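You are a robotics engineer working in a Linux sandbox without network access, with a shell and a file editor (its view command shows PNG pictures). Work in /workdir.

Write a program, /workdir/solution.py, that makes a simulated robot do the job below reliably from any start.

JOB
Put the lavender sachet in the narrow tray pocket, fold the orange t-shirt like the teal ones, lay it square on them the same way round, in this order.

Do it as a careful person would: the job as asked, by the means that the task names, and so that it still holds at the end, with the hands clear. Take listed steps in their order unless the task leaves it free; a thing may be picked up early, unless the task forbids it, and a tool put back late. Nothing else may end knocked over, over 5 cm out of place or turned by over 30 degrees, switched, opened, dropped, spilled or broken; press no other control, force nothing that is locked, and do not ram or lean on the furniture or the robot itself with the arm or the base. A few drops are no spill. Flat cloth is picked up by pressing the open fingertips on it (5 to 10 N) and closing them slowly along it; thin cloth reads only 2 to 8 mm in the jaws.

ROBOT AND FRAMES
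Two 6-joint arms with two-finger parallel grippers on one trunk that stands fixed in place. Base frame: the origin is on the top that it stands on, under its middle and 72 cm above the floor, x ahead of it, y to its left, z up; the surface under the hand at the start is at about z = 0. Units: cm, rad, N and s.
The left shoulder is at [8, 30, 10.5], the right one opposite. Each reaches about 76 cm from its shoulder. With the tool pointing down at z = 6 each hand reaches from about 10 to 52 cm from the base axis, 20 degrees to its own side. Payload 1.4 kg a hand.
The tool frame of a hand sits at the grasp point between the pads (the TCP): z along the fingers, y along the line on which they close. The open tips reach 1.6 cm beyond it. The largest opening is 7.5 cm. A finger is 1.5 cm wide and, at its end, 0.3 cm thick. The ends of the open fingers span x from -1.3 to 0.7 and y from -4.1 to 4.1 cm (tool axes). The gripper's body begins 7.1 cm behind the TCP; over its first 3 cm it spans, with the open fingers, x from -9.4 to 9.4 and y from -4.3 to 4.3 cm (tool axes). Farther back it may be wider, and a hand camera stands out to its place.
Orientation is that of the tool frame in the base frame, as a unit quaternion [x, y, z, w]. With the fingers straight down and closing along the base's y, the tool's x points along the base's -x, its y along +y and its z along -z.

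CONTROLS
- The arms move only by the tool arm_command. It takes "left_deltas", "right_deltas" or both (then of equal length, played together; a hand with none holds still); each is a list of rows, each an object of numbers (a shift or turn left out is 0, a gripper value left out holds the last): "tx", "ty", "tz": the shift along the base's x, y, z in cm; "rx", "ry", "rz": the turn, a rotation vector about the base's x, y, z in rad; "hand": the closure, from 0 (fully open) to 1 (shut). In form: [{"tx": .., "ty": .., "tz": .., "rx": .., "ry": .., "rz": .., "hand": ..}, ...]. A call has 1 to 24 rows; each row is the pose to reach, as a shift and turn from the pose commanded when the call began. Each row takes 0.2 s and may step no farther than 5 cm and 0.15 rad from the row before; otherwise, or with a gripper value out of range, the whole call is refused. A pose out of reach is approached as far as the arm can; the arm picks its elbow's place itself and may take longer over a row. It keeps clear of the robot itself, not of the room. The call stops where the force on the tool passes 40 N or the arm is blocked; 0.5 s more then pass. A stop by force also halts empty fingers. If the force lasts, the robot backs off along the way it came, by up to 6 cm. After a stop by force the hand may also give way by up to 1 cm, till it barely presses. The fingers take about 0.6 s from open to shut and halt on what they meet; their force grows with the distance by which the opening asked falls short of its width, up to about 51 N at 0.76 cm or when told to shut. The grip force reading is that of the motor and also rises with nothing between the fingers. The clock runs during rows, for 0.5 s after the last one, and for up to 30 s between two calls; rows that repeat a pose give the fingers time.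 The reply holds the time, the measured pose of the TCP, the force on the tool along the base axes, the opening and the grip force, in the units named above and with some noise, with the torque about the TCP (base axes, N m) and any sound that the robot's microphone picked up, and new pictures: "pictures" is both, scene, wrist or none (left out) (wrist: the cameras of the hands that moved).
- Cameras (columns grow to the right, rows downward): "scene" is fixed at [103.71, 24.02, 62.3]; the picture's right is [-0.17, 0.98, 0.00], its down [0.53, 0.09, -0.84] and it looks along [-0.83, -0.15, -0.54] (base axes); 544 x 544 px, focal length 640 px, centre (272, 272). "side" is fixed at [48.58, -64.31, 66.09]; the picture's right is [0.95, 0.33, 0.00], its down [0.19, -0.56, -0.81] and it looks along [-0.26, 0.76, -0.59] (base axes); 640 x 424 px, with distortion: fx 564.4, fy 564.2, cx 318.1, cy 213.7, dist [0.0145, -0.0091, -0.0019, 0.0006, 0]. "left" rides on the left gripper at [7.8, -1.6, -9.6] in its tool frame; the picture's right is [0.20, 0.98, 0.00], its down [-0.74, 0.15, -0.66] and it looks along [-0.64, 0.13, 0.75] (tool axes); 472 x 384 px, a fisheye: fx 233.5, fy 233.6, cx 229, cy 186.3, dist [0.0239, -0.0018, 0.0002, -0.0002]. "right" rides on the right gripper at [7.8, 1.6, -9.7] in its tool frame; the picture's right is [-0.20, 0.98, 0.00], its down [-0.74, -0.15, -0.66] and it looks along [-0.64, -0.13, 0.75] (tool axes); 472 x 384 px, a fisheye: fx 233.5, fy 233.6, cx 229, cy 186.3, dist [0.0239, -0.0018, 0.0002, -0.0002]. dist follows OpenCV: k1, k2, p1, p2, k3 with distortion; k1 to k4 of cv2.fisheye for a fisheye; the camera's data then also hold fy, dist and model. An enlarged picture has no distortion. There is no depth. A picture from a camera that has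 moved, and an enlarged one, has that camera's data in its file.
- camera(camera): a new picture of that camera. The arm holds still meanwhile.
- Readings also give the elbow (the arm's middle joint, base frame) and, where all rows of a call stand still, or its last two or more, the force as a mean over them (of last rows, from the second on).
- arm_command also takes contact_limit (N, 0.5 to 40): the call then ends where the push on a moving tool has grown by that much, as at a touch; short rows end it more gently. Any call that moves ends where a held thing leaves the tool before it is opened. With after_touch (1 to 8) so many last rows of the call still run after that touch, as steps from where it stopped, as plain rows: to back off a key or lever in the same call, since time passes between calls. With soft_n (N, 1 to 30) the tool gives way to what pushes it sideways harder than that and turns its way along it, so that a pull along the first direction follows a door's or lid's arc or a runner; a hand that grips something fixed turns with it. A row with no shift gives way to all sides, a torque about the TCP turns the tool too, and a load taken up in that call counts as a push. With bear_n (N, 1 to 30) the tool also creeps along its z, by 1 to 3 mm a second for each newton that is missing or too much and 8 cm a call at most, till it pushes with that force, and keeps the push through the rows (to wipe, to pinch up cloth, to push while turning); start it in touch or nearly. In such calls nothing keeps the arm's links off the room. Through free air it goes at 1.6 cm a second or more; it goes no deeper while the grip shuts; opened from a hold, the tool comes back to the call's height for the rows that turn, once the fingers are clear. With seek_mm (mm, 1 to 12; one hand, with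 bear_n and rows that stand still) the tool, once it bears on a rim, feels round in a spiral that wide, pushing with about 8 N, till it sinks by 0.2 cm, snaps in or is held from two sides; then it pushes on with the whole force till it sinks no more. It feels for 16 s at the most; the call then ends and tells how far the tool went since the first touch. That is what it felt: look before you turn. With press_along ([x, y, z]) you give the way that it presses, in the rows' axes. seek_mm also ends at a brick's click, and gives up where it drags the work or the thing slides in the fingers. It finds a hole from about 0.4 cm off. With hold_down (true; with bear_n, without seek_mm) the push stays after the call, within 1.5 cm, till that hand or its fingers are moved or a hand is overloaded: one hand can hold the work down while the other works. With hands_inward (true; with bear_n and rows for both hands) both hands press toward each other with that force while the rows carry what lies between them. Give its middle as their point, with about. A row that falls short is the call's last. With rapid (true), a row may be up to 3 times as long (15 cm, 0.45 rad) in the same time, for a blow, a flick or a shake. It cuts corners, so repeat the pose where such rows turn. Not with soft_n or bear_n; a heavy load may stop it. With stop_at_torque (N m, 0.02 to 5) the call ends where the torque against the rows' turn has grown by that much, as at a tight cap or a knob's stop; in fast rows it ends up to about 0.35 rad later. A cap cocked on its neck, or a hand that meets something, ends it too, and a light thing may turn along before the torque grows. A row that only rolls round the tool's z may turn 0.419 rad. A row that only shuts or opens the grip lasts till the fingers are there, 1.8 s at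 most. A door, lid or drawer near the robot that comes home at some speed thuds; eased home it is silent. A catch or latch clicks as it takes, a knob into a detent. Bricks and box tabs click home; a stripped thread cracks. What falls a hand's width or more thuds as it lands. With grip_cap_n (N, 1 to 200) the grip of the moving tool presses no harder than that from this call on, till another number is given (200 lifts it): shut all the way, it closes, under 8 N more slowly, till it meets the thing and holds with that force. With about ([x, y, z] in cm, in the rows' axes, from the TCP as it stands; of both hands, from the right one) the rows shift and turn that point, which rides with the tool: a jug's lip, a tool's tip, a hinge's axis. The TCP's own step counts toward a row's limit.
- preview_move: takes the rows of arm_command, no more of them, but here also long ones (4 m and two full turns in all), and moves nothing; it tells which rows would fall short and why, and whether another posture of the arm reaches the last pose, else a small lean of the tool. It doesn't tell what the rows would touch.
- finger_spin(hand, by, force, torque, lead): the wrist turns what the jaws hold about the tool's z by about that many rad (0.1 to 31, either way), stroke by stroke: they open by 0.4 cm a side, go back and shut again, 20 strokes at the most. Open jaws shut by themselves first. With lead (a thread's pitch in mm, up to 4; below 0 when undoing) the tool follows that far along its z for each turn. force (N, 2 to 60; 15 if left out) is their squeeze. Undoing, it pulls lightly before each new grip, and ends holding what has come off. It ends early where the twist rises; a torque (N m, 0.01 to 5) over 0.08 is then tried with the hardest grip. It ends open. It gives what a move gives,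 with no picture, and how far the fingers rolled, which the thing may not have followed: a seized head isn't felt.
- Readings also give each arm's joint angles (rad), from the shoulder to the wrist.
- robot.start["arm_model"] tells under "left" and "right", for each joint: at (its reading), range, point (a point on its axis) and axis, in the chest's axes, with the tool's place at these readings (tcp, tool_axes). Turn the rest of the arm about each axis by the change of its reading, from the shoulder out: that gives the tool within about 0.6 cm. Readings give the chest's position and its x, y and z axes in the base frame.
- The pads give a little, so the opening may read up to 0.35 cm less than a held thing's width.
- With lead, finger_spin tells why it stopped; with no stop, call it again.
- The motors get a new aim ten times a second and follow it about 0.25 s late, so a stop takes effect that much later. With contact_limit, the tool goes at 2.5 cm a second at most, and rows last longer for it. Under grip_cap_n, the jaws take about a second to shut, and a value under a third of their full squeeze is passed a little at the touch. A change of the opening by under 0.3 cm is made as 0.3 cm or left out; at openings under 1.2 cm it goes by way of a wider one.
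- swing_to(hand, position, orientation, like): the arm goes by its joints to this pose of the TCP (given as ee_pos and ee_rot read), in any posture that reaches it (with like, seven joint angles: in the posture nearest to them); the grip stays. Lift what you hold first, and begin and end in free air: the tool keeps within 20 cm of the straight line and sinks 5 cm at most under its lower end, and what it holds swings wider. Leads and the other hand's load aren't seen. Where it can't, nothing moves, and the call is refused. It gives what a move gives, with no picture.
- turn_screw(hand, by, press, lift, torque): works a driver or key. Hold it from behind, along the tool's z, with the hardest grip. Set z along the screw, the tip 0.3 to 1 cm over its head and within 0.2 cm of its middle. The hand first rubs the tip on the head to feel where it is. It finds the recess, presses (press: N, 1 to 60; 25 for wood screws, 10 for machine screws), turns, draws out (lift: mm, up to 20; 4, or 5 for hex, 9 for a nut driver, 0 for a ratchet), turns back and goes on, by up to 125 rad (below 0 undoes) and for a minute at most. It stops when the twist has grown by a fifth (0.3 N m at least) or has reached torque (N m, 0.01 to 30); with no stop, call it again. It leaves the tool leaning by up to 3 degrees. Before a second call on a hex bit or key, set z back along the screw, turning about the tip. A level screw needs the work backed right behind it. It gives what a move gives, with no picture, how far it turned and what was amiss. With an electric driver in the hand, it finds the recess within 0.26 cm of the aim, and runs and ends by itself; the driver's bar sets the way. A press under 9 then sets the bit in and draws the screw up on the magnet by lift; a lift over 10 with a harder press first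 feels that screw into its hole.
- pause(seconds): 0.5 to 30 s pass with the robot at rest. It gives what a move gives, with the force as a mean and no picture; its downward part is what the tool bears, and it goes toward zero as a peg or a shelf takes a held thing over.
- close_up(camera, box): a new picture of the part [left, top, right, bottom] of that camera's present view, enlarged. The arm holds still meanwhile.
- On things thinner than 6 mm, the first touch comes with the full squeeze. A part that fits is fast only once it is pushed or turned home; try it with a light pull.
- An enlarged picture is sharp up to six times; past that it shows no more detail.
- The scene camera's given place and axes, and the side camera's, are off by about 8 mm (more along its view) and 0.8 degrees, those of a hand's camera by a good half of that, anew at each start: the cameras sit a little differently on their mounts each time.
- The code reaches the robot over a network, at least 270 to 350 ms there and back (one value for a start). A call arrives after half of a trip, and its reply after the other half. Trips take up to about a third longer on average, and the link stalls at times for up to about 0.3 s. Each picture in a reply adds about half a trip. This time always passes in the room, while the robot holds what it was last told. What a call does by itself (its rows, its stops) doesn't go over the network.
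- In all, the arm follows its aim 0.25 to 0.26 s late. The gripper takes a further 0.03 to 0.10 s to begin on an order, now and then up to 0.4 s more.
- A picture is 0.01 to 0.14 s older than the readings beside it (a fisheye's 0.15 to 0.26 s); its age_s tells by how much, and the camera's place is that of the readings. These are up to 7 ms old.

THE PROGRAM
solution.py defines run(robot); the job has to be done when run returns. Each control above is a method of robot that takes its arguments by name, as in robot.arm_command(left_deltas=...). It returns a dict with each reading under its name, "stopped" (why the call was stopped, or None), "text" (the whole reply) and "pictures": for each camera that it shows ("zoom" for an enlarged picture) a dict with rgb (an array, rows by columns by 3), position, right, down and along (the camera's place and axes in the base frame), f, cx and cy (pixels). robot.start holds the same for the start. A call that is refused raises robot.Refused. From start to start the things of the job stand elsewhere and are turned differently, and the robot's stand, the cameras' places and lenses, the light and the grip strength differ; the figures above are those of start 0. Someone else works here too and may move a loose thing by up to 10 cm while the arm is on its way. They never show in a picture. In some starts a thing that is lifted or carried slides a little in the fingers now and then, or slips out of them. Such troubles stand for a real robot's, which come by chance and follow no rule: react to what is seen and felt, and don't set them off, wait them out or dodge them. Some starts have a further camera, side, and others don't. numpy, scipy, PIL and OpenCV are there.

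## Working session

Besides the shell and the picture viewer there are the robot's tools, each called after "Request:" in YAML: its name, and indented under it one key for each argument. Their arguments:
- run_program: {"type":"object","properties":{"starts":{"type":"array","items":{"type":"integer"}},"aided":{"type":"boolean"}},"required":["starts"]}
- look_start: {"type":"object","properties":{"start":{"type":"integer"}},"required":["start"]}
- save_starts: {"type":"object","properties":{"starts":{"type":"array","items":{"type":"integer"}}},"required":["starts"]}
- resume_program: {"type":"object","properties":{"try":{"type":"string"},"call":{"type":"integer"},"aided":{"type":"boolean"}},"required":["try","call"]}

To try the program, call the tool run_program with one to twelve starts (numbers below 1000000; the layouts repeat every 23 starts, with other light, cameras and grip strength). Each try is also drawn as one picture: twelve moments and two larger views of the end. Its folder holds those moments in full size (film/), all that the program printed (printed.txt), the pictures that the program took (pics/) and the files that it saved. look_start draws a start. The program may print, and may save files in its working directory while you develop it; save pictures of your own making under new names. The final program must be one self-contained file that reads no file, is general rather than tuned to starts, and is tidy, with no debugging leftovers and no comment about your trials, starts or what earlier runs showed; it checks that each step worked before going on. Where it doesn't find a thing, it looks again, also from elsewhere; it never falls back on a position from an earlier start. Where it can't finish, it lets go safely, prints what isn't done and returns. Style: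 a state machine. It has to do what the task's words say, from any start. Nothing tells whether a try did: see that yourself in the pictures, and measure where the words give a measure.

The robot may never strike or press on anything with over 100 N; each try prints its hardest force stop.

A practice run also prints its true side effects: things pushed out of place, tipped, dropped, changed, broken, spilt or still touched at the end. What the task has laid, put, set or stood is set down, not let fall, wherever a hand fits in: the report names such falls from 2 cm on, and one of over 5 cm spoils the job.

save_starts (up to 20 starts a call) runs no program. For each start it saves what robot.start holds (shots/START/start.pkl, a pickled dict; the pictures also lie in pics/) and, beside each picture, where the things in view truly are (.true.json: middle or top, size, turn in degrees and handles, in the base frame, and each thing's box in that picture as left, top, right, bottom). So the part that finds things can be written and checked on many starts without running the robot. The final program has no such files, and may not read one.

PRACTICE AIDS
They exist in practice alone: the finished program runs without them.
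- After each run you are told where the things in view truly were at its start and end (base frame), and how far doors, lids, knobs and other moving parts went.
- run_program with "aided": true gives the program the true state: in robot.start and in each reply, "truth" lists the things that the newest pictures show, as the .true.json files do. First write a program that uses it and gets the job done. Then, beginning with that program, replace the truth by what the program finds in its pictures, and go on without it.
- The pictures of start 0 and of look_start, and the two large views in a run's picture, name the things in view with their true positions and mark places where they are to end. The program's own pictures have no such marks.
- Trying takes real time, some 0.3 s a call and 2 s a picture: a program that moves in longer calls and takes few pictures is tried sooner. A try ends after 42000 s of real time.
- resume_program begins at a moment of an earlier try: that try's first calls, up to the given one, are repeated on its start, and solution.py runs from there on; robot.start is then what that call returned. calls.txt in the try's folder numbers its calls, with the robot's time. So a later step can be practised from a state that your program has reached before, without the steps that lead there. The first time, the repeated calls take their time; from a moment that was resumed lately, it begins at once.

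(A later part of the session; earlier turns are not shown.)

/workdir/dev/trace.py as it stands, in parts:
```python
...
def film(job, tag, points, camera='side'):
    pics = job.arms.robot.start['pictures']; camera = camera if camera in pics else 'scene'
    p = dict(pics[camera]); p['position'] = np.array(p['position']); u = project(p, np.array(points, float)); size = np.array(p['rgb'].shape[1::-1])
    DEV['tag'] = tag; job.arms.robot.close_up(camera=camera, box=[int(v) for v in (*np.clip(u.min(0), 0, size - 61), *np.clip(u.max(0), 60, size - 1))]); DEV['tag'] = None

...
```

```bash
cd /workdir && cat dev/trace.py; cat dev/mock2.py; for s in 0 1 19 9 7 21 5 2 18 13 11 12; do echo == $s; grep -E "VARIANT|TRUTH (check_fold|end)|RESULT" runs/029_start$s/log.txt | cut -c1-260; done
```

```text
# ================= dev trace (not part of the final program)
import json, os, time, traceback
_log = None
def log(*a):
    global _log
    if _log is None: _log = open('log.txt', 'w')
    print(*a, file=_log, flush=True)
def start_no(): return int(os.getcwd().split('start')[-1].split('_')[0])
r1 = lambda v: np.round(np.asarray(v, float), 1).tolist()
class Stop(Exception): pass
LIMIT = 260
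DEV = {'truth': [], 'calls': 0}
def true(name, top=False):
    c = [t for t in DEV['truth'] if name in t['name']]
    return max(c, key=lambda t: t.get('centre', [0, 0, 0])[2]) if c else None

_send = Arms.send
def send(self, rows, options):
    t = time.time(); n = max(map(len, rows.values()))
    g = gap(*(spheres(h, *(tuple(np.array([r[k] for r in rows[h]]) for k in (0, 1)) if h in rows else self.aim[h])) for h in HANDS)).min()
    try: _send(self, rows, options)
    except Trouble as e:
        log('  FAULT', e, '|', self.reading['text'][:300].replace('\n', ' ')); raise
    finally:
        r = self.reading
        if r.get('truth'): DEV['truth'] = r['truth']
        log(f"[{r['time_s']:.1f} real {time.time() - t:.0f}] n{n} gap{g:.1f}", *(f"{h[0]} cmd{r1(rows[h][-1][0])} at{r1(self.pose(h)[0])} Fz{r[h + '_force'][2]} w{self.width(h)}" for h in rows), '/'.join(r.get('pictures') or ()) if options.get('pictures') else '')
    if r['time_s'] > LIMIT: raise Stop
Arms.send = send

class Counted:
    def __init__(self, robot): self._r = robot; self.start = robot.start; self.Refused = robot.Refused
    def _call(self, name, k):
        DEV['calls'] += 1; r = getattr(self._r, name)(**k)
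        if r.get('truth'): DEV['truth'] = r['truth']
        if r.get('pictures'):
            log('  PIC', DEV['calls'], DEV.get('tag') or DEV.get('state'), k.get('camera', '-'), *r['pictures'])
            if name == 'close_up' and k['camera'] not in HANDS and true('orange'): log('TRUTH', DEV.get('tag') or DEV.get('state'), DEV['job'].arms.reading['time_s'], DEV['calls'], json.dumps(true('orange')))
        return r
    def arm_command(self, **k): return self._call('arm_command', k)
    def close_up(self, **k): return self._call('close_up', k)
    def pause(self, **k): return self._call('pause', k)
    def camera(self, **k): return self._call('camera', k)

def film(job, tag, points, camera='side'):
    pics = job.arms.robot.start['pictures']; camera = camera if camera in pics else 'scene'
    p = dict(pics[camera]); p['position'] = np.array(p['position']); u = project(p, np.array(points, float)); size = np.array(p['rgb'].shape[1::-1])
    DEV['tag'] = tag; job.arms.robot.close_up(camera=camera, box=[int(v) for v in (*np.clip(u.min(0), 0, size - 61), *np.clip(u.max(0), 60, size - 1))]); DEV['tag'] = None

_close = Handling.look_closely
def look_closely(self, hand, grip, z=0.2, farther=0.0):
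    seen = grip.point; o = _close(self, hand, grip, z, farther); s = true('orange'); R = self.arms.aim[hand][1]; err = ''
    if grip.corner and s:
        oc = np.array(s['own_corners'])[:, :2]; i = norm(oc - grip.point).argmin(); err = f'corner{i} scene_err {r1(seen - oc[i])} wrist_err {r1(grip.point - oc[i])}'
    log('  GRIP', hand, r1(grip.point), 'moved', r1(grip.point - seen), err, 'yaw', round(math.degrees(angle(-R[:, 0]))), 'z', np.round(R[:, 2], 2).tolist()); return o
Handling.look_closely = look_closely

_pile = Job.set_pile
def set_pile(self, pile):
    _pile(self, pile); t = true('teal'); po = true('pocket')
    if t and po:
        f = Frame(t['centre'][:2], heading(math.radians(t['yaw'] - 90))); c = pile.point(-PILE[0] / 2)
        log('  PILE err s', r1(f.s(c)), 't', r1(f.t(c)), 'yaw', r1(math.degrees(wrap(angle(pile.along) - angle(f.along)))), 'pocket', r1(f.s(self.pocket.origin) - f.s(np.array(po['top'][:2]))))
Job.set_pile = set_pile

_measure = Job.measure
def measure(self, outline):
    c = _measure(self, outline); s = true('orange')
    log('  MEASURE hem', r1(self.shirt.origin), 'dir', r1(math.degrees(angle(self.shirt.along))), 'flat', c, 'area', round(area(outline.cloth)),
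        'neck s,t', s and r1([self.shirt.s(np.array(s['neck'][:2])), self.shirt.t(np.array(s['neck'][:2]))]))
    return c
Job.measure = measure

_half = Job.half_width
def half_width(self, outline, hand, stations):
    v = _half(self, outline, hand, stations); log('  half_width', hand, stations, v and r1(v)); return v
Job.half_width = half_width

_extents = Job.extents
def extents(frame, points):
    v = _extents(frame, points); log('  extents', r1(v)); return v
Job.extents = staticmethod(extents)

_collar = Job.collar_points
def collar_points(self, outline, frame):
    v = _collar(self, outline, frame); log('  collar', [r1([frame.s(p), frame.t(p)]) for p in v.values()]); return v
Job.collar_points = collar_points

_pocket = Job.find_pocket
def find_pocket(self):
    _pocket(self); po = true('pocket')
    if po:
        f = Frame(po['top'][:2], heading(math.radians(po['yaw'] - 90))); log('  POCKET err s', r1(f.s(self.pocket.origin)), 'yaw', r1(math.degrees(wrap(angle(self.pocket.along) - angle(f.along)))))
Job.find_pocket = find_pocket

_hem = Job.hem_middle
def hem_middle(self, outline):
    p = _hem(self, outline); log('  HEM', r1([self.shirt.s(p), self.shirt.t(p)])); return p
Job.hem_middle = hem_middle

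_table = Job.find_table
def find_table(self):
    _table(self); log('  EDGE', r1(self.table_edge))
Job.find_table = find_table

_sh = Job.shoulders
def shoulders(self, outline, collar):
    v = _sh(self, outline, collar); log('  SHOULDERS', [r1([self.shirt.s(p), self.shirt.t(p)]) for p in v.values()]); return v
Job.shoulders = shoulders

_cal = Eyes.calibrate
def calibrate(self, seen, found, z, weight=1.0):
    s = true('orange'); err = ''
    if s and z < 1:
        oc = np.array(s['own_corners'] + [s['neck']])[:, :2]; i = norm(oc - found).argmin(); err = f'corner{i} wrist_err {r1(found - oc[i])}'
    log('  CAL', r1(seen), 'moved', r1(found - seen), 'w', weight, err); _cal(self, seen, found, z, weight)
Eyes.calibrate = calibrate

def att(R):
    return f"yaw{round(math.degrees(angle(-R[:, 0])))} z{np.round(R[:, 2], 2).tolist()} y{np.round(R[:, 1], 2).tolist()}"

_pinch = Handling.pinch
def pinch(self, grips, **k):
    try: return _pinch(self, grips, **k)
    finally:
        if k: log('  BLIND', *(f"{h[0]} st{r1([self.shirt.s(g.point), self.shirt.t(g.point)])} off{r1(norm(np.atleast_1d(g.offset)))} rock{g.rock:.2f} {att(self.arms.aim[h][1])}" for h, g in grips.items()))
Handling.pinch = pinch

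def traced(name):
    f = getattr(Job, name)
    def g(self):
        DEV['state'] = name; log('STATE', name, 'frame', self.shirt and r1([*self.shirt.origin, math.degrees(angle(self.shirt.along))]))
        try: return f(self)
        except Trouble as e: log('TROUBLE', name, e); DEV['touched'] = True; raise
    g.__name__ = name; setattr(Job, name, g)

def verdict():
    s, t, sa, po = true('orange'), true('teal'), true('sachet'), true('pocket')
    if not (s and t): return
    f = Frame(t['centre'][:2], heading(math.radians(t['yaw'] - 90))); q = np.array(s['corners'] + s['own_corners'] + [s['neck']])
    log('END', json.dumps(DEV['truth'])); t0 = DEV['teal0']
    log('TEAL moved', r1(np.array(t['centre']) - t0['centre']), t['yaw'] - t0['yaw'])
    log('VERDICT s', r1(f.s(q[:4, :2])), 't', r1(f.t(q[:4, :2])), 'top', s['top_z'], 'neck', r1([f.s(q[8, :2]), f.t(q[8, :2]), q[8, 2]]), 'own', [r1([f.s(p[:2]), f.t(p[:2]), p[2]]) for p in q[4:8]])

def variants(job, n): pass

def run(robot):
    DEV['truth'] = robot.start.get('truth', []); DEV['teal0'] = true('teal')
    try:
        job = DEV['job'] = Job(Counted(robot)); variants(job, start_no()); log('CAMERA', job.eyes.fixed)
        for name in ('survey', 'stow_sachet', 'check_sachet', 'take_first_sleeve', 'spread_by_sleeves', 'spread_by_hem', 'check_flat', 'sight_shirt', 'fold_sides', 'fold_in_half', 'check_fold', 'stack', 'check_stack', 'unfold'):
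            if name in vars(Job) and getattr(Job, name).__qualname__.startswith('Job') or name in DEV.get('retrace', ()): traced(name)
        job.run()
    except Stop: log('STOP'); print('time limit')
    except Exception as e: log('CRASH', traceback.format_exc()); print('crash', str(e)[:80])
    verdict()
"""Kinematic stand-in with synthetic pictures; the shirt's shape is scripted from the job's state."""
import sys,pickle,json,os,time,io,contextlib,numpy as np,cv2
from scipy.spatial.transform import Rotation as Rot
sys.path[:0]=['/workdir']
import solution as S
EDGE={0:62,1:62,2:62,3:62,4:62,5:67,6:62,7:62,8:62,9:60,10:67,11:62,12:62,13:59,14:62,15:54.5,16:67,17:62,18:59,19:62,20:62,21:62,22:62}
def rect(c,yaw,l,w): f=S.Frame(c[:2],S.heading(yaw)); return np.array([f.point(a*l/2,b*w/2) for a,b in((1,1),(1,-1),(-1,-1),(-1,1))])
class Mock:
    class Refused(Exception): pass
    def __init__(s,n):
        s.n=n; s.start=pickle.load(open(f'/workdir/shots/{n}/start.pkl','rb')); s.T=json.load(open(f'/workdir/shots/{n}/pics/000_scene.true.json'))['things']; s.start['truth']=s.T
        s.t=0; s.cmd={h:(np.array(s.start[h+'_ee_pos']),Rot.from_quat(s.start[h+'_ee_rot'])) for h in S.HANDS}; s.notes={}; s.q={}; s.w={h:7.5 for h in S.HANDS}
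        s.mount={h:(s.cmd[h][1].inv().apply(np.array(s.start['pictures'][h]['position'])-s.cmd[h][0]),{k:s.cmd[h][1].inv().apply(s.start['pictures'][h][k]) for k in('right','down','along')}) for h in S.HANDS}
        get=lambda k:max((t for t in s.T if k in t['name']),key=lambda t:t.get('centre',[0,0,0])[2]); s.pile=get('teal'); s.sachet=dict(get('sachet')); s.heap=get('orange'); s.stage='heap'; s.folded=set(); s.rays={}
    def cloth(s):
        job=S.DEV['job']; y=job.lane
        if s.stage=='heap':
            c=np.array(s.heap['centre'][:2]); k=np.array(s.heap['own_corners'][2][:2]); d=S.unit(k-c); e=S.left_of(d)
            return np.array([k,c+4*d+7*e,c-9*d+6*e,c-9*d-6*e,c+4*d-7*e]),0
        if s.stage=='one': y=s.cmd['left'][0][1]-17; return np.array([[25,y-6.5],[34,y-6.5],[38,y+10],[25,y+10]]),0
        far=min(55,job.table_edge-3.5)
        if s.stage=='spread': return np.array([[far-26,y-15],[far-5,y-15],[far,y-23],[far,y+22],[far-5,y+15],[far-26,y+15]]),0
        if s.stage=='piled': return rect(s.pile['centre'],np.radians(s.pile['yaw']-90),22,18.5),6.5
        if s.stage=='half': return rect([s.hem+8.5,y],0,23,19.4),1
        side=lambda h:np.array(([[0,9.2],[38.7,9.2],[40.7,7.5],[42.5,5.3],[41.5,1]] if (h,1) in s.folded else ([[0,9.2],[10,9.5]] if (h,0) in s.folded else [[0,15]])+[[24,15],[24,19],[35,19],[40.7,7.5],[42.5,5.3],[41.5,1]]))*[1,S.SIDE[h]]
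        return np.vstack([side('left'),side('right')[::-1]])+[s.hem,y],0
    def render(s,name,box=None):
        p=dict(s.start['pictures'][name])
        if box:
            H,W=p['rgb'].shape[:2]; k=min(W/(box[2]-box[0]),H/(box[3]-box[1])); p.update(f=p['f']*k,cx=W/2+(p['cx']-(box[0]+box[2])/2)*k,cy=H/2+(p['cy']-(box[1]+box[3])/2)*k)
        if name in S.HANDS:
            c,R=s.cmd[name]; p['position']=c+R.apply(s.mount[name][0]); p.update({k:R.apply(v) for k,v in s.mount[name][1].items()})
        H,W=p['rgb'].shape[:2]; v,u=np.mgrid[:H,:W]; x,y=(u-p['cx'])/p['f'],(v-p['cy'])/p['f']; z=np.ones_like(x)
        if name in S.HANDS:
            td=np.hypot(x,y)+1e-9; t=td
            for _ in range(3): t=td/(1+p['dist'][0]*t*t+p['dist'][1]*t**4)
            x,y,z=x/td*np.sin(t),y/td*np.sin(t),np.cos(t)
        d=x[...,None]*np.array(p['right'])+y[...,None]*np.array(p['down'])+z[...,None]*np.array(p['along']); im=np.full((H,W,3),40,np.uint8); o=np.array(p['position'])-([0,0,S.droop(name,c)] if name in S.HANDS else 0)
        layers=[(np.array([[-10,-90],[EDGE[s.n%23],-90],[EDGE[s.n%23],90],[-10,90]]),0,(205,172,130)),(rect(s.pile['centre'],np.radians(s.pile['yaw']-90),22.1,17.5),3.8,(50,140,135)),
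                (rect(s.sachet['centre'],np.radians(s.sachet['yaw']),6.2,4),1.4,(150,125,190))]
        if 'job' in S.DEV: layers.append((*s.cloth(),(220,135,75)))
        for poly,h,col in layers:
            k=(h-o[2])/np.minimum(d[...,2],-1e-3); g=((o[:2]+k[...,None]*d[...,:2]+[20,100])*8).astype(np.float32)
            m=np.zeros((1600,900),np.uint8); cv2.fillPoly(m,[np.round((poly+[20,100])*8).astype(np.int32)],1)
            im[cv2.remap(m,np.clip(g,-5,3000),None,cv2.INTER_NEAREST)>0]=col
        p['rgb']=np.clip(im+np.random.normal(0,2,im.shape),0,255).astype(np.uint8); return p
    def arm_command(s,pictures=None,**k):
        r={'stopped':None,'text':'','truth':s.T}; old=dict(s.cmd); n=max(len(k.get(h+'_deltas',[])) for h in old); assert n<=24; st=S.DEV['state']
        for i in range(n):
            tips={}
            for h in old:
                if h+'_deltas' in k:
                    w=k[h+'_deltas'][i]; p=old[h][0]+[w['tx'],w['ty'],w['tz']]; R=Rot.from_rotvec([w['rx'],w['ry'],w['rz']])*old[h][1]
                    assert np.linalg.norm(p-s.cmd[h][0])<=5 and (R*s.cmd[h][1].inv()).magnitude()<=.15,(st,h,i); s.cmd[h]=(p,R)
                    was=s.w[h]; s.w[h]=max(7.5*(1-w['hand']),4.1 if st=='stow_sachet' else .3); tip=p+1.6*R.as_matrix()[:,2]
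                    if st=='stow_sachet' and was<4.2<s.w[h]: s.sachet.update(centre=tip,yaw=np.degrees(S.angle(R.as_matrix()[:,0])))
                    if st=='take_first_sleeve' and was<.31 and tip[2]>20: s.stage='one'
                    if was<.31<s.w[h]:
                        if st=='spread_by_sleeves': s.stage='spread'
                        if st=='spread_by_hem': s.stage='flat'; s.hem=tip[0]-2.2
                        if st=='fold_sides': s.folded.add((h,int(tip[0]-s.hem>22)))
                        if st=='fold_in_half': s.stage='half'
                        if st=='unfold': s.stage='flat'
                        if st=='stack': s.stage='piled'
                    if s.w[h]<.31<was: s.grabbed=dict(getattr(s,'grabbed',{}),**{h:tip[1]})
                M=s.cmd[h][1].as_matrix(); tips[h]=(s.cmd[h][0]+1.6*M[:,2],M); q=S.joints(h,*tips[h])
                if not ((q>S.Q_LOW-.02)&(q<S.Q_HIGH+.02)).all() and s.t>1: s.notes[st+' reach '+h[0]]=tips[h][0].round(0).tolist()
                if h in s.q and abs(q-s.q[h]).max()>.5: s.notes[st+' jump '+h[0]]=round(float(abs(q-s.q[h]).max()),2)
                s.q[h]=q
            g=S.gap(*(S.spheres(h,*tips[h]) for h in S.HANDS))
            if g<1.0: s.notes[st+' gap']=min(round(float(g),1),s.notes.get(st+' gap',9))
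        for h in old: r.update({h+'_ee_pos':s.cmd[h][0].round(2).tolist(),h+'_ee_rot':s.cmd[h][1].as_quat(),h+'_force':[0,0,0],h+'_grip_width':round(max(s.w[h],.7*(st=='stack')),2)})
        r['pictures']={c:s.render(c) for c in (['scene'] if pictures in('scene','both') else [])+[h for h in old if pictures in('wrist','both') and h+'_deltas' in k]}
        s.t+=n*.2+.9; r['time_s']=s.t; return r
    def close_up(s,camera,box): s.t+=.55; return {'pictures':{'zoom':s.render(camera,box)}}
    def camera(s,camera): s.t+=.55; return {'pictures':{camera:s.render(camera)}}
def one(n):
    os.makedirs(f'/tmp/mock/start{n}',exist_ok=True); os.chdir(f'/tmp/mock/start{n}'); S._log=None; S.DEV.pop('job',0)
    m=Mock(n); t=time.time(); out=io.StringIO()
    with contextlib.redirect_stdout(out): S.run(m)
    return f"{n} sim {m.t:.0f} cpu {time.time()-t:.0f} {m.stage} {m.notes} {' | '.join(dict.fromkeys(out.getvalue().splitlines()))[:330]}"
if __name__=='__main__':
    import multiprocessing as mp
    with mp.Pool(2,maxtasksperchild=1) as P:
        for l in P.imap(one,[int(a) for a in sys.argv[1:]] or range(23)): print(l,flush=True)
== 0
VARIANT arc 9.0 z 1.9
TRUTH check_fold 222.4 82 {"name": "orange t-shirt", "centre": [23.2, -5.2, 1.7], "corners": [[10.8, 1.9, 0.6], [12.1, -13.2, 2.5], [32.9, -12.7, 1.8], [31.6, 2.6, 1.1]], "top_z": 4.7, "own_corners": [[15.3, -9.6, 1.4], [16.9, -5.6, 0.5], [25.9, 0.4, 1.6], [25
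TRUTH end 262.6 97 {"name": "orange t-shirt", "centre": [33.6, 29.5, 6.7], "corners": [[21.3, 37.2, 5.1], [22.9, 20.3, 4.9], [41.7, 22.6, 5.8], [41.2, 39.9, 6.0]], "top_z": 10.1, "own_corners": [[23.8, 25.7, 6.1], [34.7, 23.8, 4.9], [36.1, 34.2, 6.7], [35.3, 2
RESULT end s [-9.5, -8.2, 10.7, 10.5, -9.9] t [7.6, -9.4, -7.4, 9.9, -1.2] top 10.1 teal [0.0, 0.0] 0
== 1
VARIANT arc 11.0 z 1.9
TRUTH check_fold 200.8 78 {"name": "orange t-shirt", "centre": [23.3, 0.3, 1.8], "corners": [[10.5, 4.5, 3.2], [14.8, -8.6, 2.5], [33.3, -7.0, 3.0], [29.1, 10.4, 2.2]], "top_z": 5.4, "own_corners": [[15.4, -3.9, 0.9], [15.1, -0.8, 1.1], [26.2, 8.4, 1.0], [29.6
TRUTH end 239.3 91 {"name": "orange t-shirt", "centre": [30.1, 36.4, 6.5], "corners": [[18.9, 29.1, 6.3], [37.3, 26.8, 7.0], [38.1, 45.2, 6.9], [19.9, 45.1, 5.6]], "top_z": 10.7, "own_corners": [[20.0, 34.0, 5.8], [21.9, 37.5, 5.8], [34.3, 43.3, 6.1], [34.5, 3
RESULT end s [-8.6, 9.9, 8.8, -9.3, -9.6] t [-7.7, -8.1, 10.3, 8.3, 0.7] top 10.7 teal [0.0, 0.0] 0
== 19
VARIANT arc 9.0 z 2.5
TRUTH check_fold 208.6 78 {"name": "orange t-shirt", "centre": [24.0, 2.2, 1.6], "corners": [[12.0, 8.5, 1.7], [14.5, -7.4, 2.0], [34.2, -5.8, 2.0], [31.4, 11.5, 2.3]], "top_z": 5.1, "own_corners": [[15.5, -1.6, 0.9], [15.3, 3.0, 1.3], [24.9, 8.1, 2.4], [28.2,
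TRUTH end 250.4 92 {"name": "orange t-shirt", "centre": [32.3, 39.9, 6.4], "corners": [[20.9, 46.5, 6.0], [22.5, 30.3, 5.9], [42.1, 31.9, 6.5], [38.4, 50.0, 7.1]], "top_z": 10.1, "own_corners": [[24.0, 35.8, 6.0], [24.4, 40.4, 6.1], [33.1, 45.4, 7.5], [35.9, 3
RESULT end s [-9.2, -8.7, 11.0, 8.5, -9.3] t [6.6, -9.7, -9.5, 8.8, -2.2] top 10.1 teal [-0.2, -0.1] 1
== 9
VARIANT arc 11.0 z 2.5
== 7
VARIANT arc 9.0 z 1.9
TRUTH check_fold 212.2 78 {"name": "orange t-shirt", "centre": [26.3, -12.6, 1.8], "corners": [[13.5, -6.4, 0.5], [15.6, -22.0, 0.2], [36.1, -19.4, 1.2], [32.6, -3.6, 4.1]], "top_z": 4.6, "own_corners": [[15.7, -15.8, 0.9], [19.7, -4.1, 1.3], [30.5, -6.7, 1.7]
TRUTH check_fold 249.8 94 {"name": "orange t-shirt", "centre": [37.5, -1.9, 1.9], "corners": [[26.3, 5.5, 0.2], [27.2, -9.5, 1.2], [45.8, -9.4, 2.9], [44.1, 6.5, 4.0]], "top_z": 5.4, "own_corners": [[26.5, -6.2, 0.6], [31.1, 6.6, 1.0], [41.7, 3.4, 1.7], [42.2,
== 21
VARIANT arc 11.0 z 1.9
TRUTH check_fold 227.4 87 {"name": "orange t-shirt", "centre": [24.0, -15.1, 1.5], "corners": [[13.1, -7.2, 2.5], [12.7, -23.0, 0.5], [32.4, -25.7, 2.0], [33.8, -5.1, 1.1]], "top_z": 4.4, "own_corners": [[16.5, -19.2, 1.0], [18.0, -10.9, 0.8], [23.5, -9.8, 1.7
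TRUTH check_fold 272.8 102 {"name": "orange t-shirt", "centre": [39.4, -7.0, 1.7], "corners": [[28.4, 0.7, 1.6], [29.6, -16.2, 0.3], [48.8, -15.6, 0.9], [48.2, 3.2, 0.8]], "top_z": 5.3, "own_corners": [[31.3, -11.1, 0.5], [33.4, -2.9, 1.0], [39.0, -1.5, 1.2], 
== 5
VARIANT arc 9.0 z 2.5
TRUTH check_fold 210.6 76 {"name": "orange t-shirt", "centre": [25.1, -7.8, 1.6], "corners": [[13.1, -1.9, 2.7], [15.9, -17.1, 0.2], [34.1, -16.0, 1.6], [33.8, 1.1, 1.7]], "top_z": 4.6, "own_corners": [[16.2, -10.9, 1.0], [16.0, -5.6, 1.7], [25.4, -0.4, 1.1], 
TRUTH end 248.7 89 {"name": "orange t-shirt", "centre": [35.0, 26.5, 6.3], "corners": [[23.3, 33.1, 7.1], [23.9, 18.7, 6.5], [43.1, 17.6, 7.7], [43.6, 35.4, 6.5]], "top_z": 9.1, "own_corners": [[25.3, 22.6, 5.6], [26.0, 29.1, 6.2], [35.7, 33.3, 6.2], [39.3, 21
RESULT end s [-10.3, -9.2, 10.0, 9.9, -9.4] t [6.6, -7.7, -8.2, 9.7, -0.3] top 9.1 teal [0.0, 0.0] 0
== 2
VARIANT arc 11.0 z 2.5
TRUTH check_fold 218.4 78 {"name": "orange t-shirt", "centre": [25.0, -11.3, 1.5], "corners": [[13.0, -17.0, 1.9], [33.5, -21.5, 1.1], [34.5, -2.2, 2.5], [12.8, -3.0, 1.5]], "top_z": 3.7, "own_corners": [[17.7, -14.3, 1.3], [17.8, -9.8, 1.3], [23.4, -10.0, 1.5
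TRUTH end 257.3 92 {"name": "orange t-shirt", "centre": [32.4, 20.4, 6.5], "corners": [[21.4, 28.9, 5.4], [19.2, 15.5, 5.1], [40.7, 10.4, 5.9], [40.6, 29.9, 7.1]], "top_z": 9.1, "own_corners": [[24.6, 16.3, 5.4], [25.5, 20.9, 6.1], [31.7, 21.2, 7.2], [37.0, 16
RESULT end s [-9.4, -12.1, 9.2, 9.8, -10.3] t [8.6, -4.7, -10.5, 9.0, 0.2] top 9.1 teal [-0.1, 0.0] 0
== 18
VARIANT arc 9.0 z 1.9
TRUTH check_fold 219.5 77 {"name": "orange t-shirt", "centre": [20.3, -11.0, 1.6], "corners": [[9.4, -17.8, 0.2], [29.0, -20.5, 1.0], [29.3, -1.8, 2.3], [11.6, -0.6, 0.3]], "top_z": 4.9, "own_corners": [[10.2, -13.1, 1.1], [12.4, -8.3, 0.9], [23.1, -8.6, 1.2],
TRUTH end 257.1 90 {"name": "orange t-shirt", "centre": [28.1, 24.2, 6.4], "corners": [[16.7, 30.6, 5.7], [17.9, 15.5, 6.1], [36.4, 15.3, 5.6], [36.4, 33.8, 7.6]], "top_z": 9.3, "own_corners": [[18.0, 20.9, 5.3], [20.7, 27.1, 5.5], [31.1, 26.5, 6.0], [31.2, 20
RESULT end s [-9.2, -9.0, 9.4, 10.7, -9.1] t [6.3, -8.9, -10.4, 8.1, -1.5] top 9.3 teal [-0.1, 0.0] 0
== 13
VARIANT arc 11.0 z 1.9
TRUTH check_fold 221.0 89 {"name": "orange t-shirt", "centre": [19.8, 1.4, 1.8], "corners": [[7.1, 6.4, 2.0], [10.6, -6.9, 2.7], [29.3, -6.1, 1.7], [27.7, 11.1, 0.7]], "top_z": 4.3, "own_corners": [[11.2, -3.1, 1.8], [11.0, 2.9, 1.5], [22.6, 7.8, 0.9], [24.2, 
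TRUTH end 261.7 104 {"name": "orange t-shirt", "centre": [28.0, 38.1, 6.4], "corners": [[16.4, 44.8, 5.7], [17.7, 29.8, 5.5], [35.9, 29.4, 5.1], [37.1, 46.7, 6.4]], "top_z": 8.9, "own_corners": [[18.5, 34.7, 6.1], [19.3, 40.9, 6.2], [31.8, 44.4, 5.6], [31.4, 3
RESULT end s [-9.1, -8.3, 9.9, 11.7, -8.7] t [6.2, -8.8, -9.9, 7.4, -1.2] top 8.9 teal [-0.2, 0.1] 2
== 11
VARIANT arc 9.0 z 2.5
TRUTH check_fold 204.2 76 {"name": "orange t-shirt", "centre": [23.4, -4.6, 1.6], "corners": [[12.7, 3.2, 0.2], [13.7, -13.0, 0.5], [32.0, -13.0, 2.2], [31.7, 4.6, 1.6]], "top_z": 4.9, "own_corners": [[14.7, -6.0, 1.4], [13.8, -2.9, 1.6], [25.9, -0.3, 0.9], [3
TRUTH end 243.1 91 {"name": "orange t-shirt", "centre": [31.6, 29.4, 6.5], "corners": [[20.4, 36.1, 6.7], [21.5, 22.0, 5.6], [39.5, 20.3, 6.2], [39.6, 38.8, 6.4]], "top_z": 9.4, "own_corners": [[22.2, 27.3, 5.0], [23.5, 31.8, 5.2], [34.4, 34.6, 5.6], [38.1, 25
RESULT end s [-9.2, -7.9, 10.2, 9.9, -8.1] t [6.4, -7.6, -9.0, 9.5, -0.1] top 9.4 teal [0.0, 0.0] 0
== 12
VARIANT arc 11.0 z 2.5
TRUTH check_fold 196.0 76 {"name": "orange t-shirt", "centre": [24.7, 1.4, 1.5], "corners": [[12.2, 8.3, 2.7], [15.0, -7.7, 1.9], [34.3, -7.3, 1.5], [33.3, 11.1, 1.6]], "top_z": 4.0, "own_corners": [[16.6, -1.4, 1.4], [16.3, 4.8, 0.6], [26.7, 6.8, 0.8], [28.9,
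TRUTH end 234.3 89 {"name": "orange t-shirt", "centre": [30.4, 41.2, 6.5], "corners": [[18.2, 47.9, 7.1], [20.2, 32.1, 6.1], [38.9, 32.5, 5.2], [38.1, 51.5, 5.8]], "top_z": 9.4, "own_corners": [[22.2, 37.2, 5.1], [23.3, 44.5, 5.3], [32.8, 46.3, 6.6], [33.6, 36
RESULT end s [-10.5, -8.5, 10.2, 9.4, -9.1] t [7.3, -8.5, -8.1, 10.9, 0.2] top 9.4 teal [0.0, 0.0] 0
```

```bash
cd /workdir && ls runs | tail -30; ls runs/029_start0; uptime; nproc; free -g; cat pk2.py fin.py chk.py
```

```text
027_start16
027_start19
027_start2
027_start21
027_start5
027_start7
028_start0
028_start1
028_start114
028_start15
028_start16
028_start18
028_start19
028_start2
028_start21
028_start5
028_start7
028_start9
029_start0
029_start1
029_start11
029_start12
029_start13
029_start18
029_start19
029_start2
029_start21
029_start5
029_start7
029_start9
calls.txt
film.png
log.txt
printed.txt
solution.py
 07:55:34 up 2 min,  0 users,  load average: 0.07, 0.07, 0.02
2
               total        used        free      shared  buff/cache   available
Mem:               3           0           3           0           0           3
Swap:              0           0           0
"""pk2.py run starts: compact transfer analysis"""
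exec(open('/workdir/dev/vt2.py').read())
R=lambda v:np.round(np.array(v,float),1).tolist()
def geo(f,s):
    q=np.array(s['corners']+s['own_corners'][:2]+[s['neck']]); c=np.c_[f.s(q[:,:2]),f.t(q[:,:2]),q[:,2]]; b=c[:4]; o=np.argsort(b[:,0]); nr,fr=b[o[:2]],b[o[2:]]; nr,fr=nr[np.argsort(-nr[:,1])],fr[np.argsort(-fr[:,1])]
    return dict(far=fr[:,0].mean(),neck=c[6,0],nt=c[6,1],ft=fr[:,1].mean(),yaw=math.degrees(math.atan2(fr[1,0]-fr[0,0],fr[0,1]-fr[1,1])),ax=math.degrees(angle(fr.mean(0)-c[6])),w=fr[0,1]-fr[1,1],wn=nr[0,1]-nr[1,1],hem=c[4:6,0].mean(),top=s['top_z'],nr=nr,fr=fr)
if __name__=='__main__':
  run=sys.argv[1]
  for n in map(int,sys.argv[2:]):
    d=f'runs/{run}_start{n}'; L=open(d+'/log.txt').read().splitlines(); E=json.loads([l for l in L if l.startswith('END')][-1][4:])
    i=[k for k,l in enumerate(L) if l.startswith('STATE stack')]
    if not i: continue
    i=i[-1]; fr=eval(L[i].split('frame')[1]); S=Frame(fr[:2],heading(math.radians(fr[2])))
    t=max((t for t in E if 'teal' in t['name']),key=lambda t:t['centre'][2]); P=Frame(t['centre'][:2],heading(math.radians(t['yaw']-90)))
    st=stages(d); a=geo(S,[x for x in st if x[0]=='check_fold'][-1][1]); e=[x for x in st if x[0]=='end']
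    if not e: continue
    b=geo(P,e[0][1]); ex=eval([l for l in L[i:] if 'extents' in l][0].split('extents')[1])
    W=[l for l in L[i:] if l.startswith('[') and 'l cmd' in l and 'r cmd' in l and re.search(r'w[01]\.\d+ r',l)][:5]
    H=lambda l,f,k='at':np.array([[f.s(np.array(eval(p))[:2]),f.t(np.array(eval(p))[:2]),eval(p)[2]] for p in re.findall(k+r'(\[.*?\])',l)])
    h0,h1,c1=H(W[0],S),H(W[-1],P),H(W[-1],P,'cmd'); hy=lambda h:math.degrees(math.atan2(h[1,0]-h[0,0],h[0,1]-h[1,1]))
    F=[eval(l.split('FOLD')[1].split('expected')[0]) for l in L[i:] if 'FOLD' in l]
    pe=re.search(r's (\S+)',[l for l in L if 'PILE err' in l][-1])[1]
    print(f"{n:3d} table neck{a['neck']:5.1f} far{a['far']:5.1f} hem{a['hem']:4.1f} n2f{a['far']-a['neck']:5.1f} w{a['w']:5.1f}/{a['wn']:4.1f} top{a['top']} yaw{a['yaw']:3.0f} ax{a['ax']:3.0f} | seen{ex[0]:5.1f}{ex[1]:5.1f} pile{pe:>5} hands {h0[:,0].mean():.1f}>{h1[:,0].mean():.1f}(cmd{c1[:,0].mean():.1f}) t{h1[:,1].mean():.1f} yaw{hy(h0):.0f}>{hy(h1):.0f} FOLD{[f and round(f[1]) for f in F]} | end neck{b['neck']:5.1f} far{b['far']:5.1f} n2f{b['far']-b['neck']:5.1f} ctr{(b['far']+b['neck']-.2)/2:5.1f} t{b['nt']:5.1f}{b['ft']:5.1f} w{b['w']:5.1f}/{b['wn']:4.1f} yaw{b['yaw']:3.0f} ax{b['ax']:3.0f} top{b['top']}")
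"""fin.py run starts: end zoom + top view from the left wrist"""
exec(open('/workdir/dev/vt2.py').read())
run=sys.argv[1]; ims=[]; C=int(os.environ.get('C',310))
for n in map(int,sys.argv[2:]):
    d=f'runs/{run}_start{n}'; L=open(d+'/log.txt').read().splitlines(); E=json.loads([l for l in L if l.startswith('END')][-1][4:]); S=shots(d)
    z=[x for x in S if x[1]=='end']; c=np.zeros((C,2*C,3),np.uint8)
    if z:
        im=cv2.imread(z[-1][4]); s=C/max(im.shape[:2]); im=cv2.resize(im,None,fx=s,fy=s,interpolation=cv2.INTER_AREA)[:C,:C]; c[:im.shape[0],:im.shape[1]]=im
        t=max((t for t in E if 'teal' in t['name']),key=lambda t:t['centre'][2]); P=Frame(t['centre'][:2],heading(math.radians(t['yaw']-90)))
        f=[x for x in S if x[2]=='left' and not x[3]][-1][4]
        c[:,C:]=draw(handview(n,f,6.0),P.origin,16,size=C,text=str(n),polys=[(rect(P,(22.9,18.9)),(255,255,255))])
    ims.append(c)
grid(ims,int(os.environ.get('K',3)))
"""chk.py run starts: final extents from the wrist view"""
exec(open('/workdir/dev/vt2.py').read())
import pk2
ims=[]
for a in sys.argv[1:]:
    run,n=a.split(':'); n=int(n)
    d=f'runs/{run}_start{n}'; L=open(d+'/log.txt').read().splitlines(); E=json.loads([l for l in L if l.startswith('END')][-1][4:]); S=shots(d)
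    z=[x for x in S if x[1]=='end']
    if not z: continue
    t=max((t for t in E if 'teal' in t['name']),key=lambda t:t['centre'][2]); P=Frame(t['centre'][:2],heading(math.radians(t['yaw']-90)))
    f=[x for x in S if x[2]=='left' and not x[3]][-1][4]; v=handview(n,f,6.5)
    m=v.shirt(tablemask(n)|P.covers(GRID,(22.9,18.9),2.0)); g=pk2.geo(P,z[-1][5])
    if m is None: print(a,None); continue
    p=GRID[m]; e=(*np.percentile(P.s(p),[.5,99.5]),*np.percentile(P.t(p),[.5,99.5]))
    print(f"{a:8s} seen near{e[0]:6.1f} far{e[1]:5.1f} right{e[2]:6.1f} left{e[3]:5.1f} L{e[1]-e[0]:5.1f} W{e[3]-e[2]:5.1f} fill{area(m)/(e[1]-e[0])/(e[3]-e[2]):5.2f}| true near{g['neck']-1:6.1f} far{g['far']+.8:5.1f} right{min(g['fr'][1,1],g['nr'][1,1]):6.1f} left{max(g['fr'][0,1],g['nr'][0,1]):5.1f} glare{v.glare(P.covers(GRID,(22,18))):.2f}")
    ims.append(draw(v,P.origin,17,m,size=250,text=a,polys=[(rect(P,(22.9,18.9)),(255,255,255))]))
grid(ims,6)
```

```bash
cd /workdir && python - <<'E'
import cv2,numpy as np
im=cv2.imread('runs/029_start0/film.png'); print(im.shape)
E
cat dev/vt2.py | head -60
```

```text
(1000, 1280, 3)
"""helpers for offline vision tests (src version)"""
import sys,glob,json,re,time,pickle,os
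for f in ('a_kin','b_arms','c_see'): exec(open(f'/workdir/src/{f}.py').read())
EDGE={0:62,1:62,2:62,3:62,4:62,5:67,6:62,7:62,8:62,9:60,10:67,11:62,12:62,13:59,14:62,15:54.5,16:67,17:62,18:59,19:62,20:62,21:62,22:62}
ORDER=[6,7,9,11,13,14,16,17,18,19,21,22]
def things(n): return json.load(open(f'/workdir/shots/{n%23}/pics/000_scene.true.json'))['things']
def thing(n,name): return max((t for t in things(n) if name in t['name']),key=lambda t:t.get('centre',[0,0,0])[2])
def tablemask(n):
    t=thing(n,'laundry tray'); f=Frame(t['centre'][:2],heading(math.radians(t['yaw']-90)))
    return (GRID[...,0]>9)&(GRID[...,0]<EDGE[n%23]-1.5)&(f.t(GRID)<-13)&(f.t(GRID)>-80)
def pic(f):
    c=json.load(open(f[:-4]+'.json')); c['rgb']=cv2.imread(f)[:,:,::-1].copy()
    for k in('position','right','down','along'): c[k]=np.array(c[k])
    return c
def tip(c,h):
    s=SIDE[h]; C=np.array([[.2*s,.98,0],[-.74,.15*s,-.66],[-.64,.13*s,.75]]); R=np.array([c['right'],c['down'],c['along']]).T@C
    U,_,V=np.linalg.svd(R); R=U@V
    return c['position']+R@[-7.8,1.6*s,11.25],R
_m={}
def handview(n,f,z):
    h='left' if 'left' in os.path.basename(f) else 'right'; c=pic(f); p,R=tip(c,h); d=os.path.dirname(f)
    if (d,h) not in _m:
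        c0=pic(f'{d}/000_{h}.png'); e=mount_error(c0,*tip(c0,h),7.5); _m[d,h]=np.zeros(3) if e is None else e
    c['position']=c['position']+R@_m[d,h]; return View(c,z,p)
def draw(v,centre,reach,mask=None,pts=(),text='',size=None,polys=()):
    im=(np.clip(v.rgb,0,1)*255).astype(np.uint8)[:,:,::-1].copy(); im[~v.seen]//=3
    px=lambda p:tuple(int(round(x)) for x in ((np.asarray(p)[:2]-CORNER)*SCALE)[::-1])
    if mask is not None: cv2.drawContours(im,cv2.findContours(mask.astype(np.uint8),cv2.RETR_LIST,cv2.CHAIN_APPROX_NONE)[0],-1,(255,0,0),1)
    for P,col in polys: cv2.polylines(im,[np.array([px(p) for p in P])],True,col,1)
    for p,col in pts:
        if p is not None: cv2.circle(im,px(p),2,col,-1)
    r=int(reach*SCALE); c=px(centre); im=cv2.copyMakeBorder(im,300,300,300,300,0)[c[1]+300-r:c[1]+300+r,c[0]+300-r:c[0]+300+r][::-1,::-1].copy()
    if size: im=cv2.resize(im,(size,size),interpolation=cv2.INTER_AREA if size<2*r else cv2.INTER_LINEAR)
    cv2.putText(im,text,(2,11),0,.4,(0,0,0),3); cv2.putText(im,text,(2,11),0,.4,(255,255,255),1); return im
def rect(f,size): return [f.point(a*size[0]/2,b*size[1]/2) for a,b in((1,1),(1,-1),(-1,-1),(-1,1))]
def grid(ims,cols,out='/tmp/a.png'):
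    ims=list(ims)+[ims[0]*0]*(-len(ims)%cols); cv2.imwrite(out,np.vstack([np.hstack(ims[i:i+cols]) for i in range(0,len(ims),cols)]))
def truths(d): return {l.split()[1]:json.loads(l[l.index('{'):]) for l in open(d+'/log.txt') if l.startswith('TRUTH')}
no=lambda f:int(os.path.basename(f)[:3])
def stages(d):
    """(state tag, truth, scene file, zoom file) for each zoom of a traced run"""
    T=[(l.split()[1],json.loads(l[l.index('{'):])) for l in open(d+'/log.txt') if l.startswith('TRUTH')]
    zs=sorted(glob.glob(d+'/pics/*_zoom.png'))
    return [(tag,t,f"{d}/pics/{no(z)-1:03d}_scene.png",z) for (tag,t),z in zip(T,zs)]
def pictures(d):
    """(state, camera, file) for each picture the program asked for, from the log"""
    L=open(d+'/log.txt').read().splitlines(); st=None; out=[]
    files={c:[f for f in sorted(glob.glob(d+f'/pics/*_{c}.png')) if no(f)>0] for c in('left','right','scene')}
    for l in L:
        if l.startswith('STATE'): st=l.split()[1]
        m=re.search(r' (scene|left|right|right/left|left/right)$',l) if l.startswith('[') else None
        if m:
            for c in m[1].split('/'):
                if files[c]: out.append((st,c,files[c].pop(0)))
    return out
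def shots(d):
    """(call, tag, camera, is_zoom, file, truth or None) for each picture of a run traced with PIC lines"""
    L=open(d+'/log.txt').read().splitlines(); files={}; out=[]
    for i,l in enumerate(L):
        if l.startswith('  PIC'):
```

View /workdir/runs/029_start0/film.png

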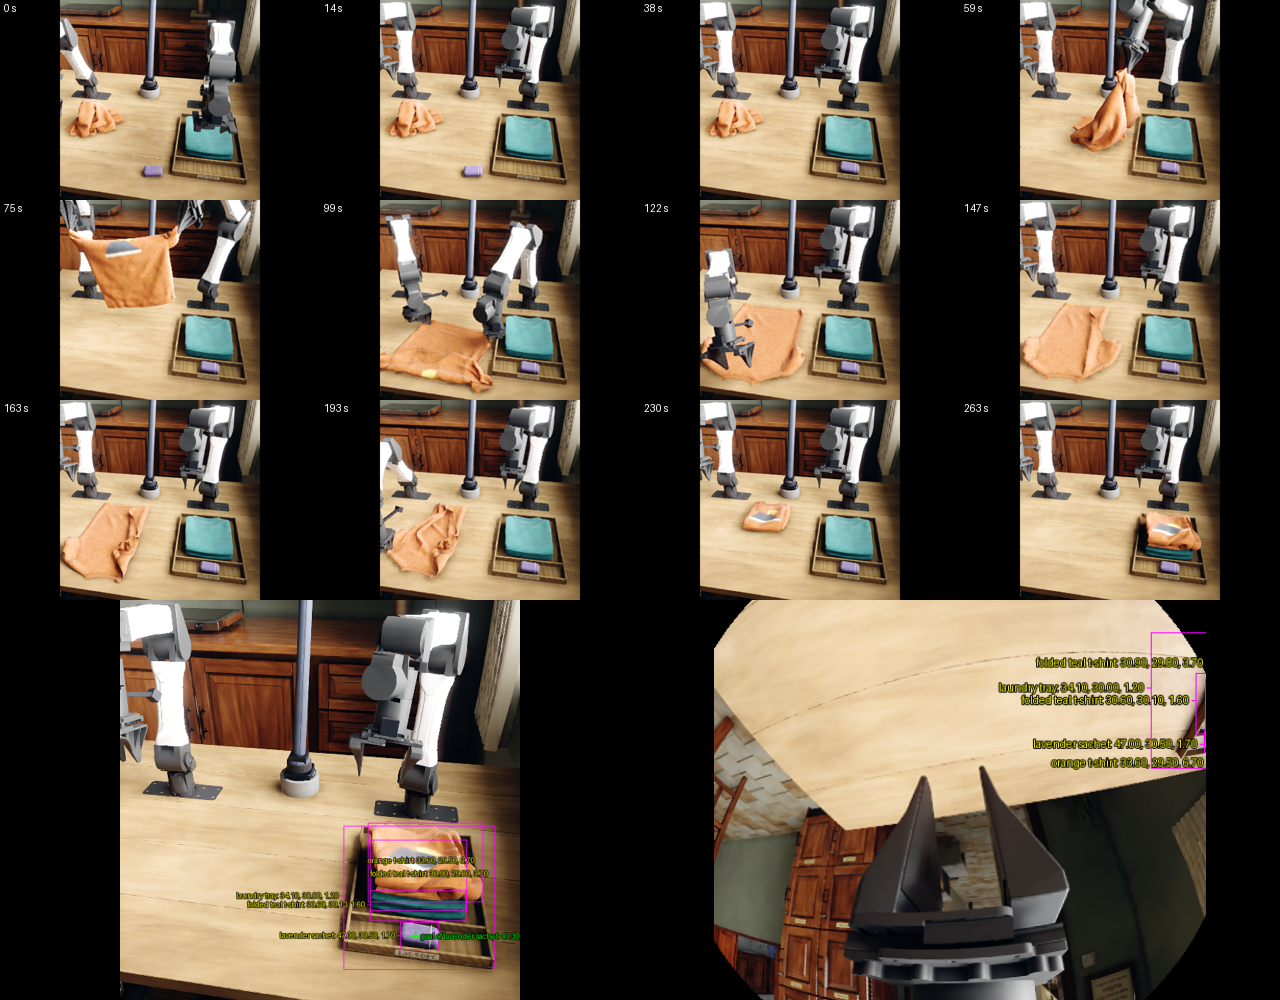

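```bash
cd /workdir && python - <<'E'
import cv2,numpy as np
ims=[]
for n in [0,1,19,5,2,18,13,11,12]:
    im=cv2.imread(f'runs/029_start{n}/film.png')
    # row 3: frames 9..12
    c=np.hstack([im[400:600,60:260],im[400:600,380:580],im[400:600,700:900],im[400:600,1020:1220]])
    c=cv2.resize(c,None,fx=1.0,fy=1.0); cv2.putText(c,str(n),(2,20),0,.7,(255,255,255),2); ims.append(c)
ims.append(ims[0]*0)
cv2.imwrite('/tmp/a.png',np.vstack([np.hstack(ims[i:i+2]) for i in range(0,10,2)]))
E
```

```text
(no output)
```

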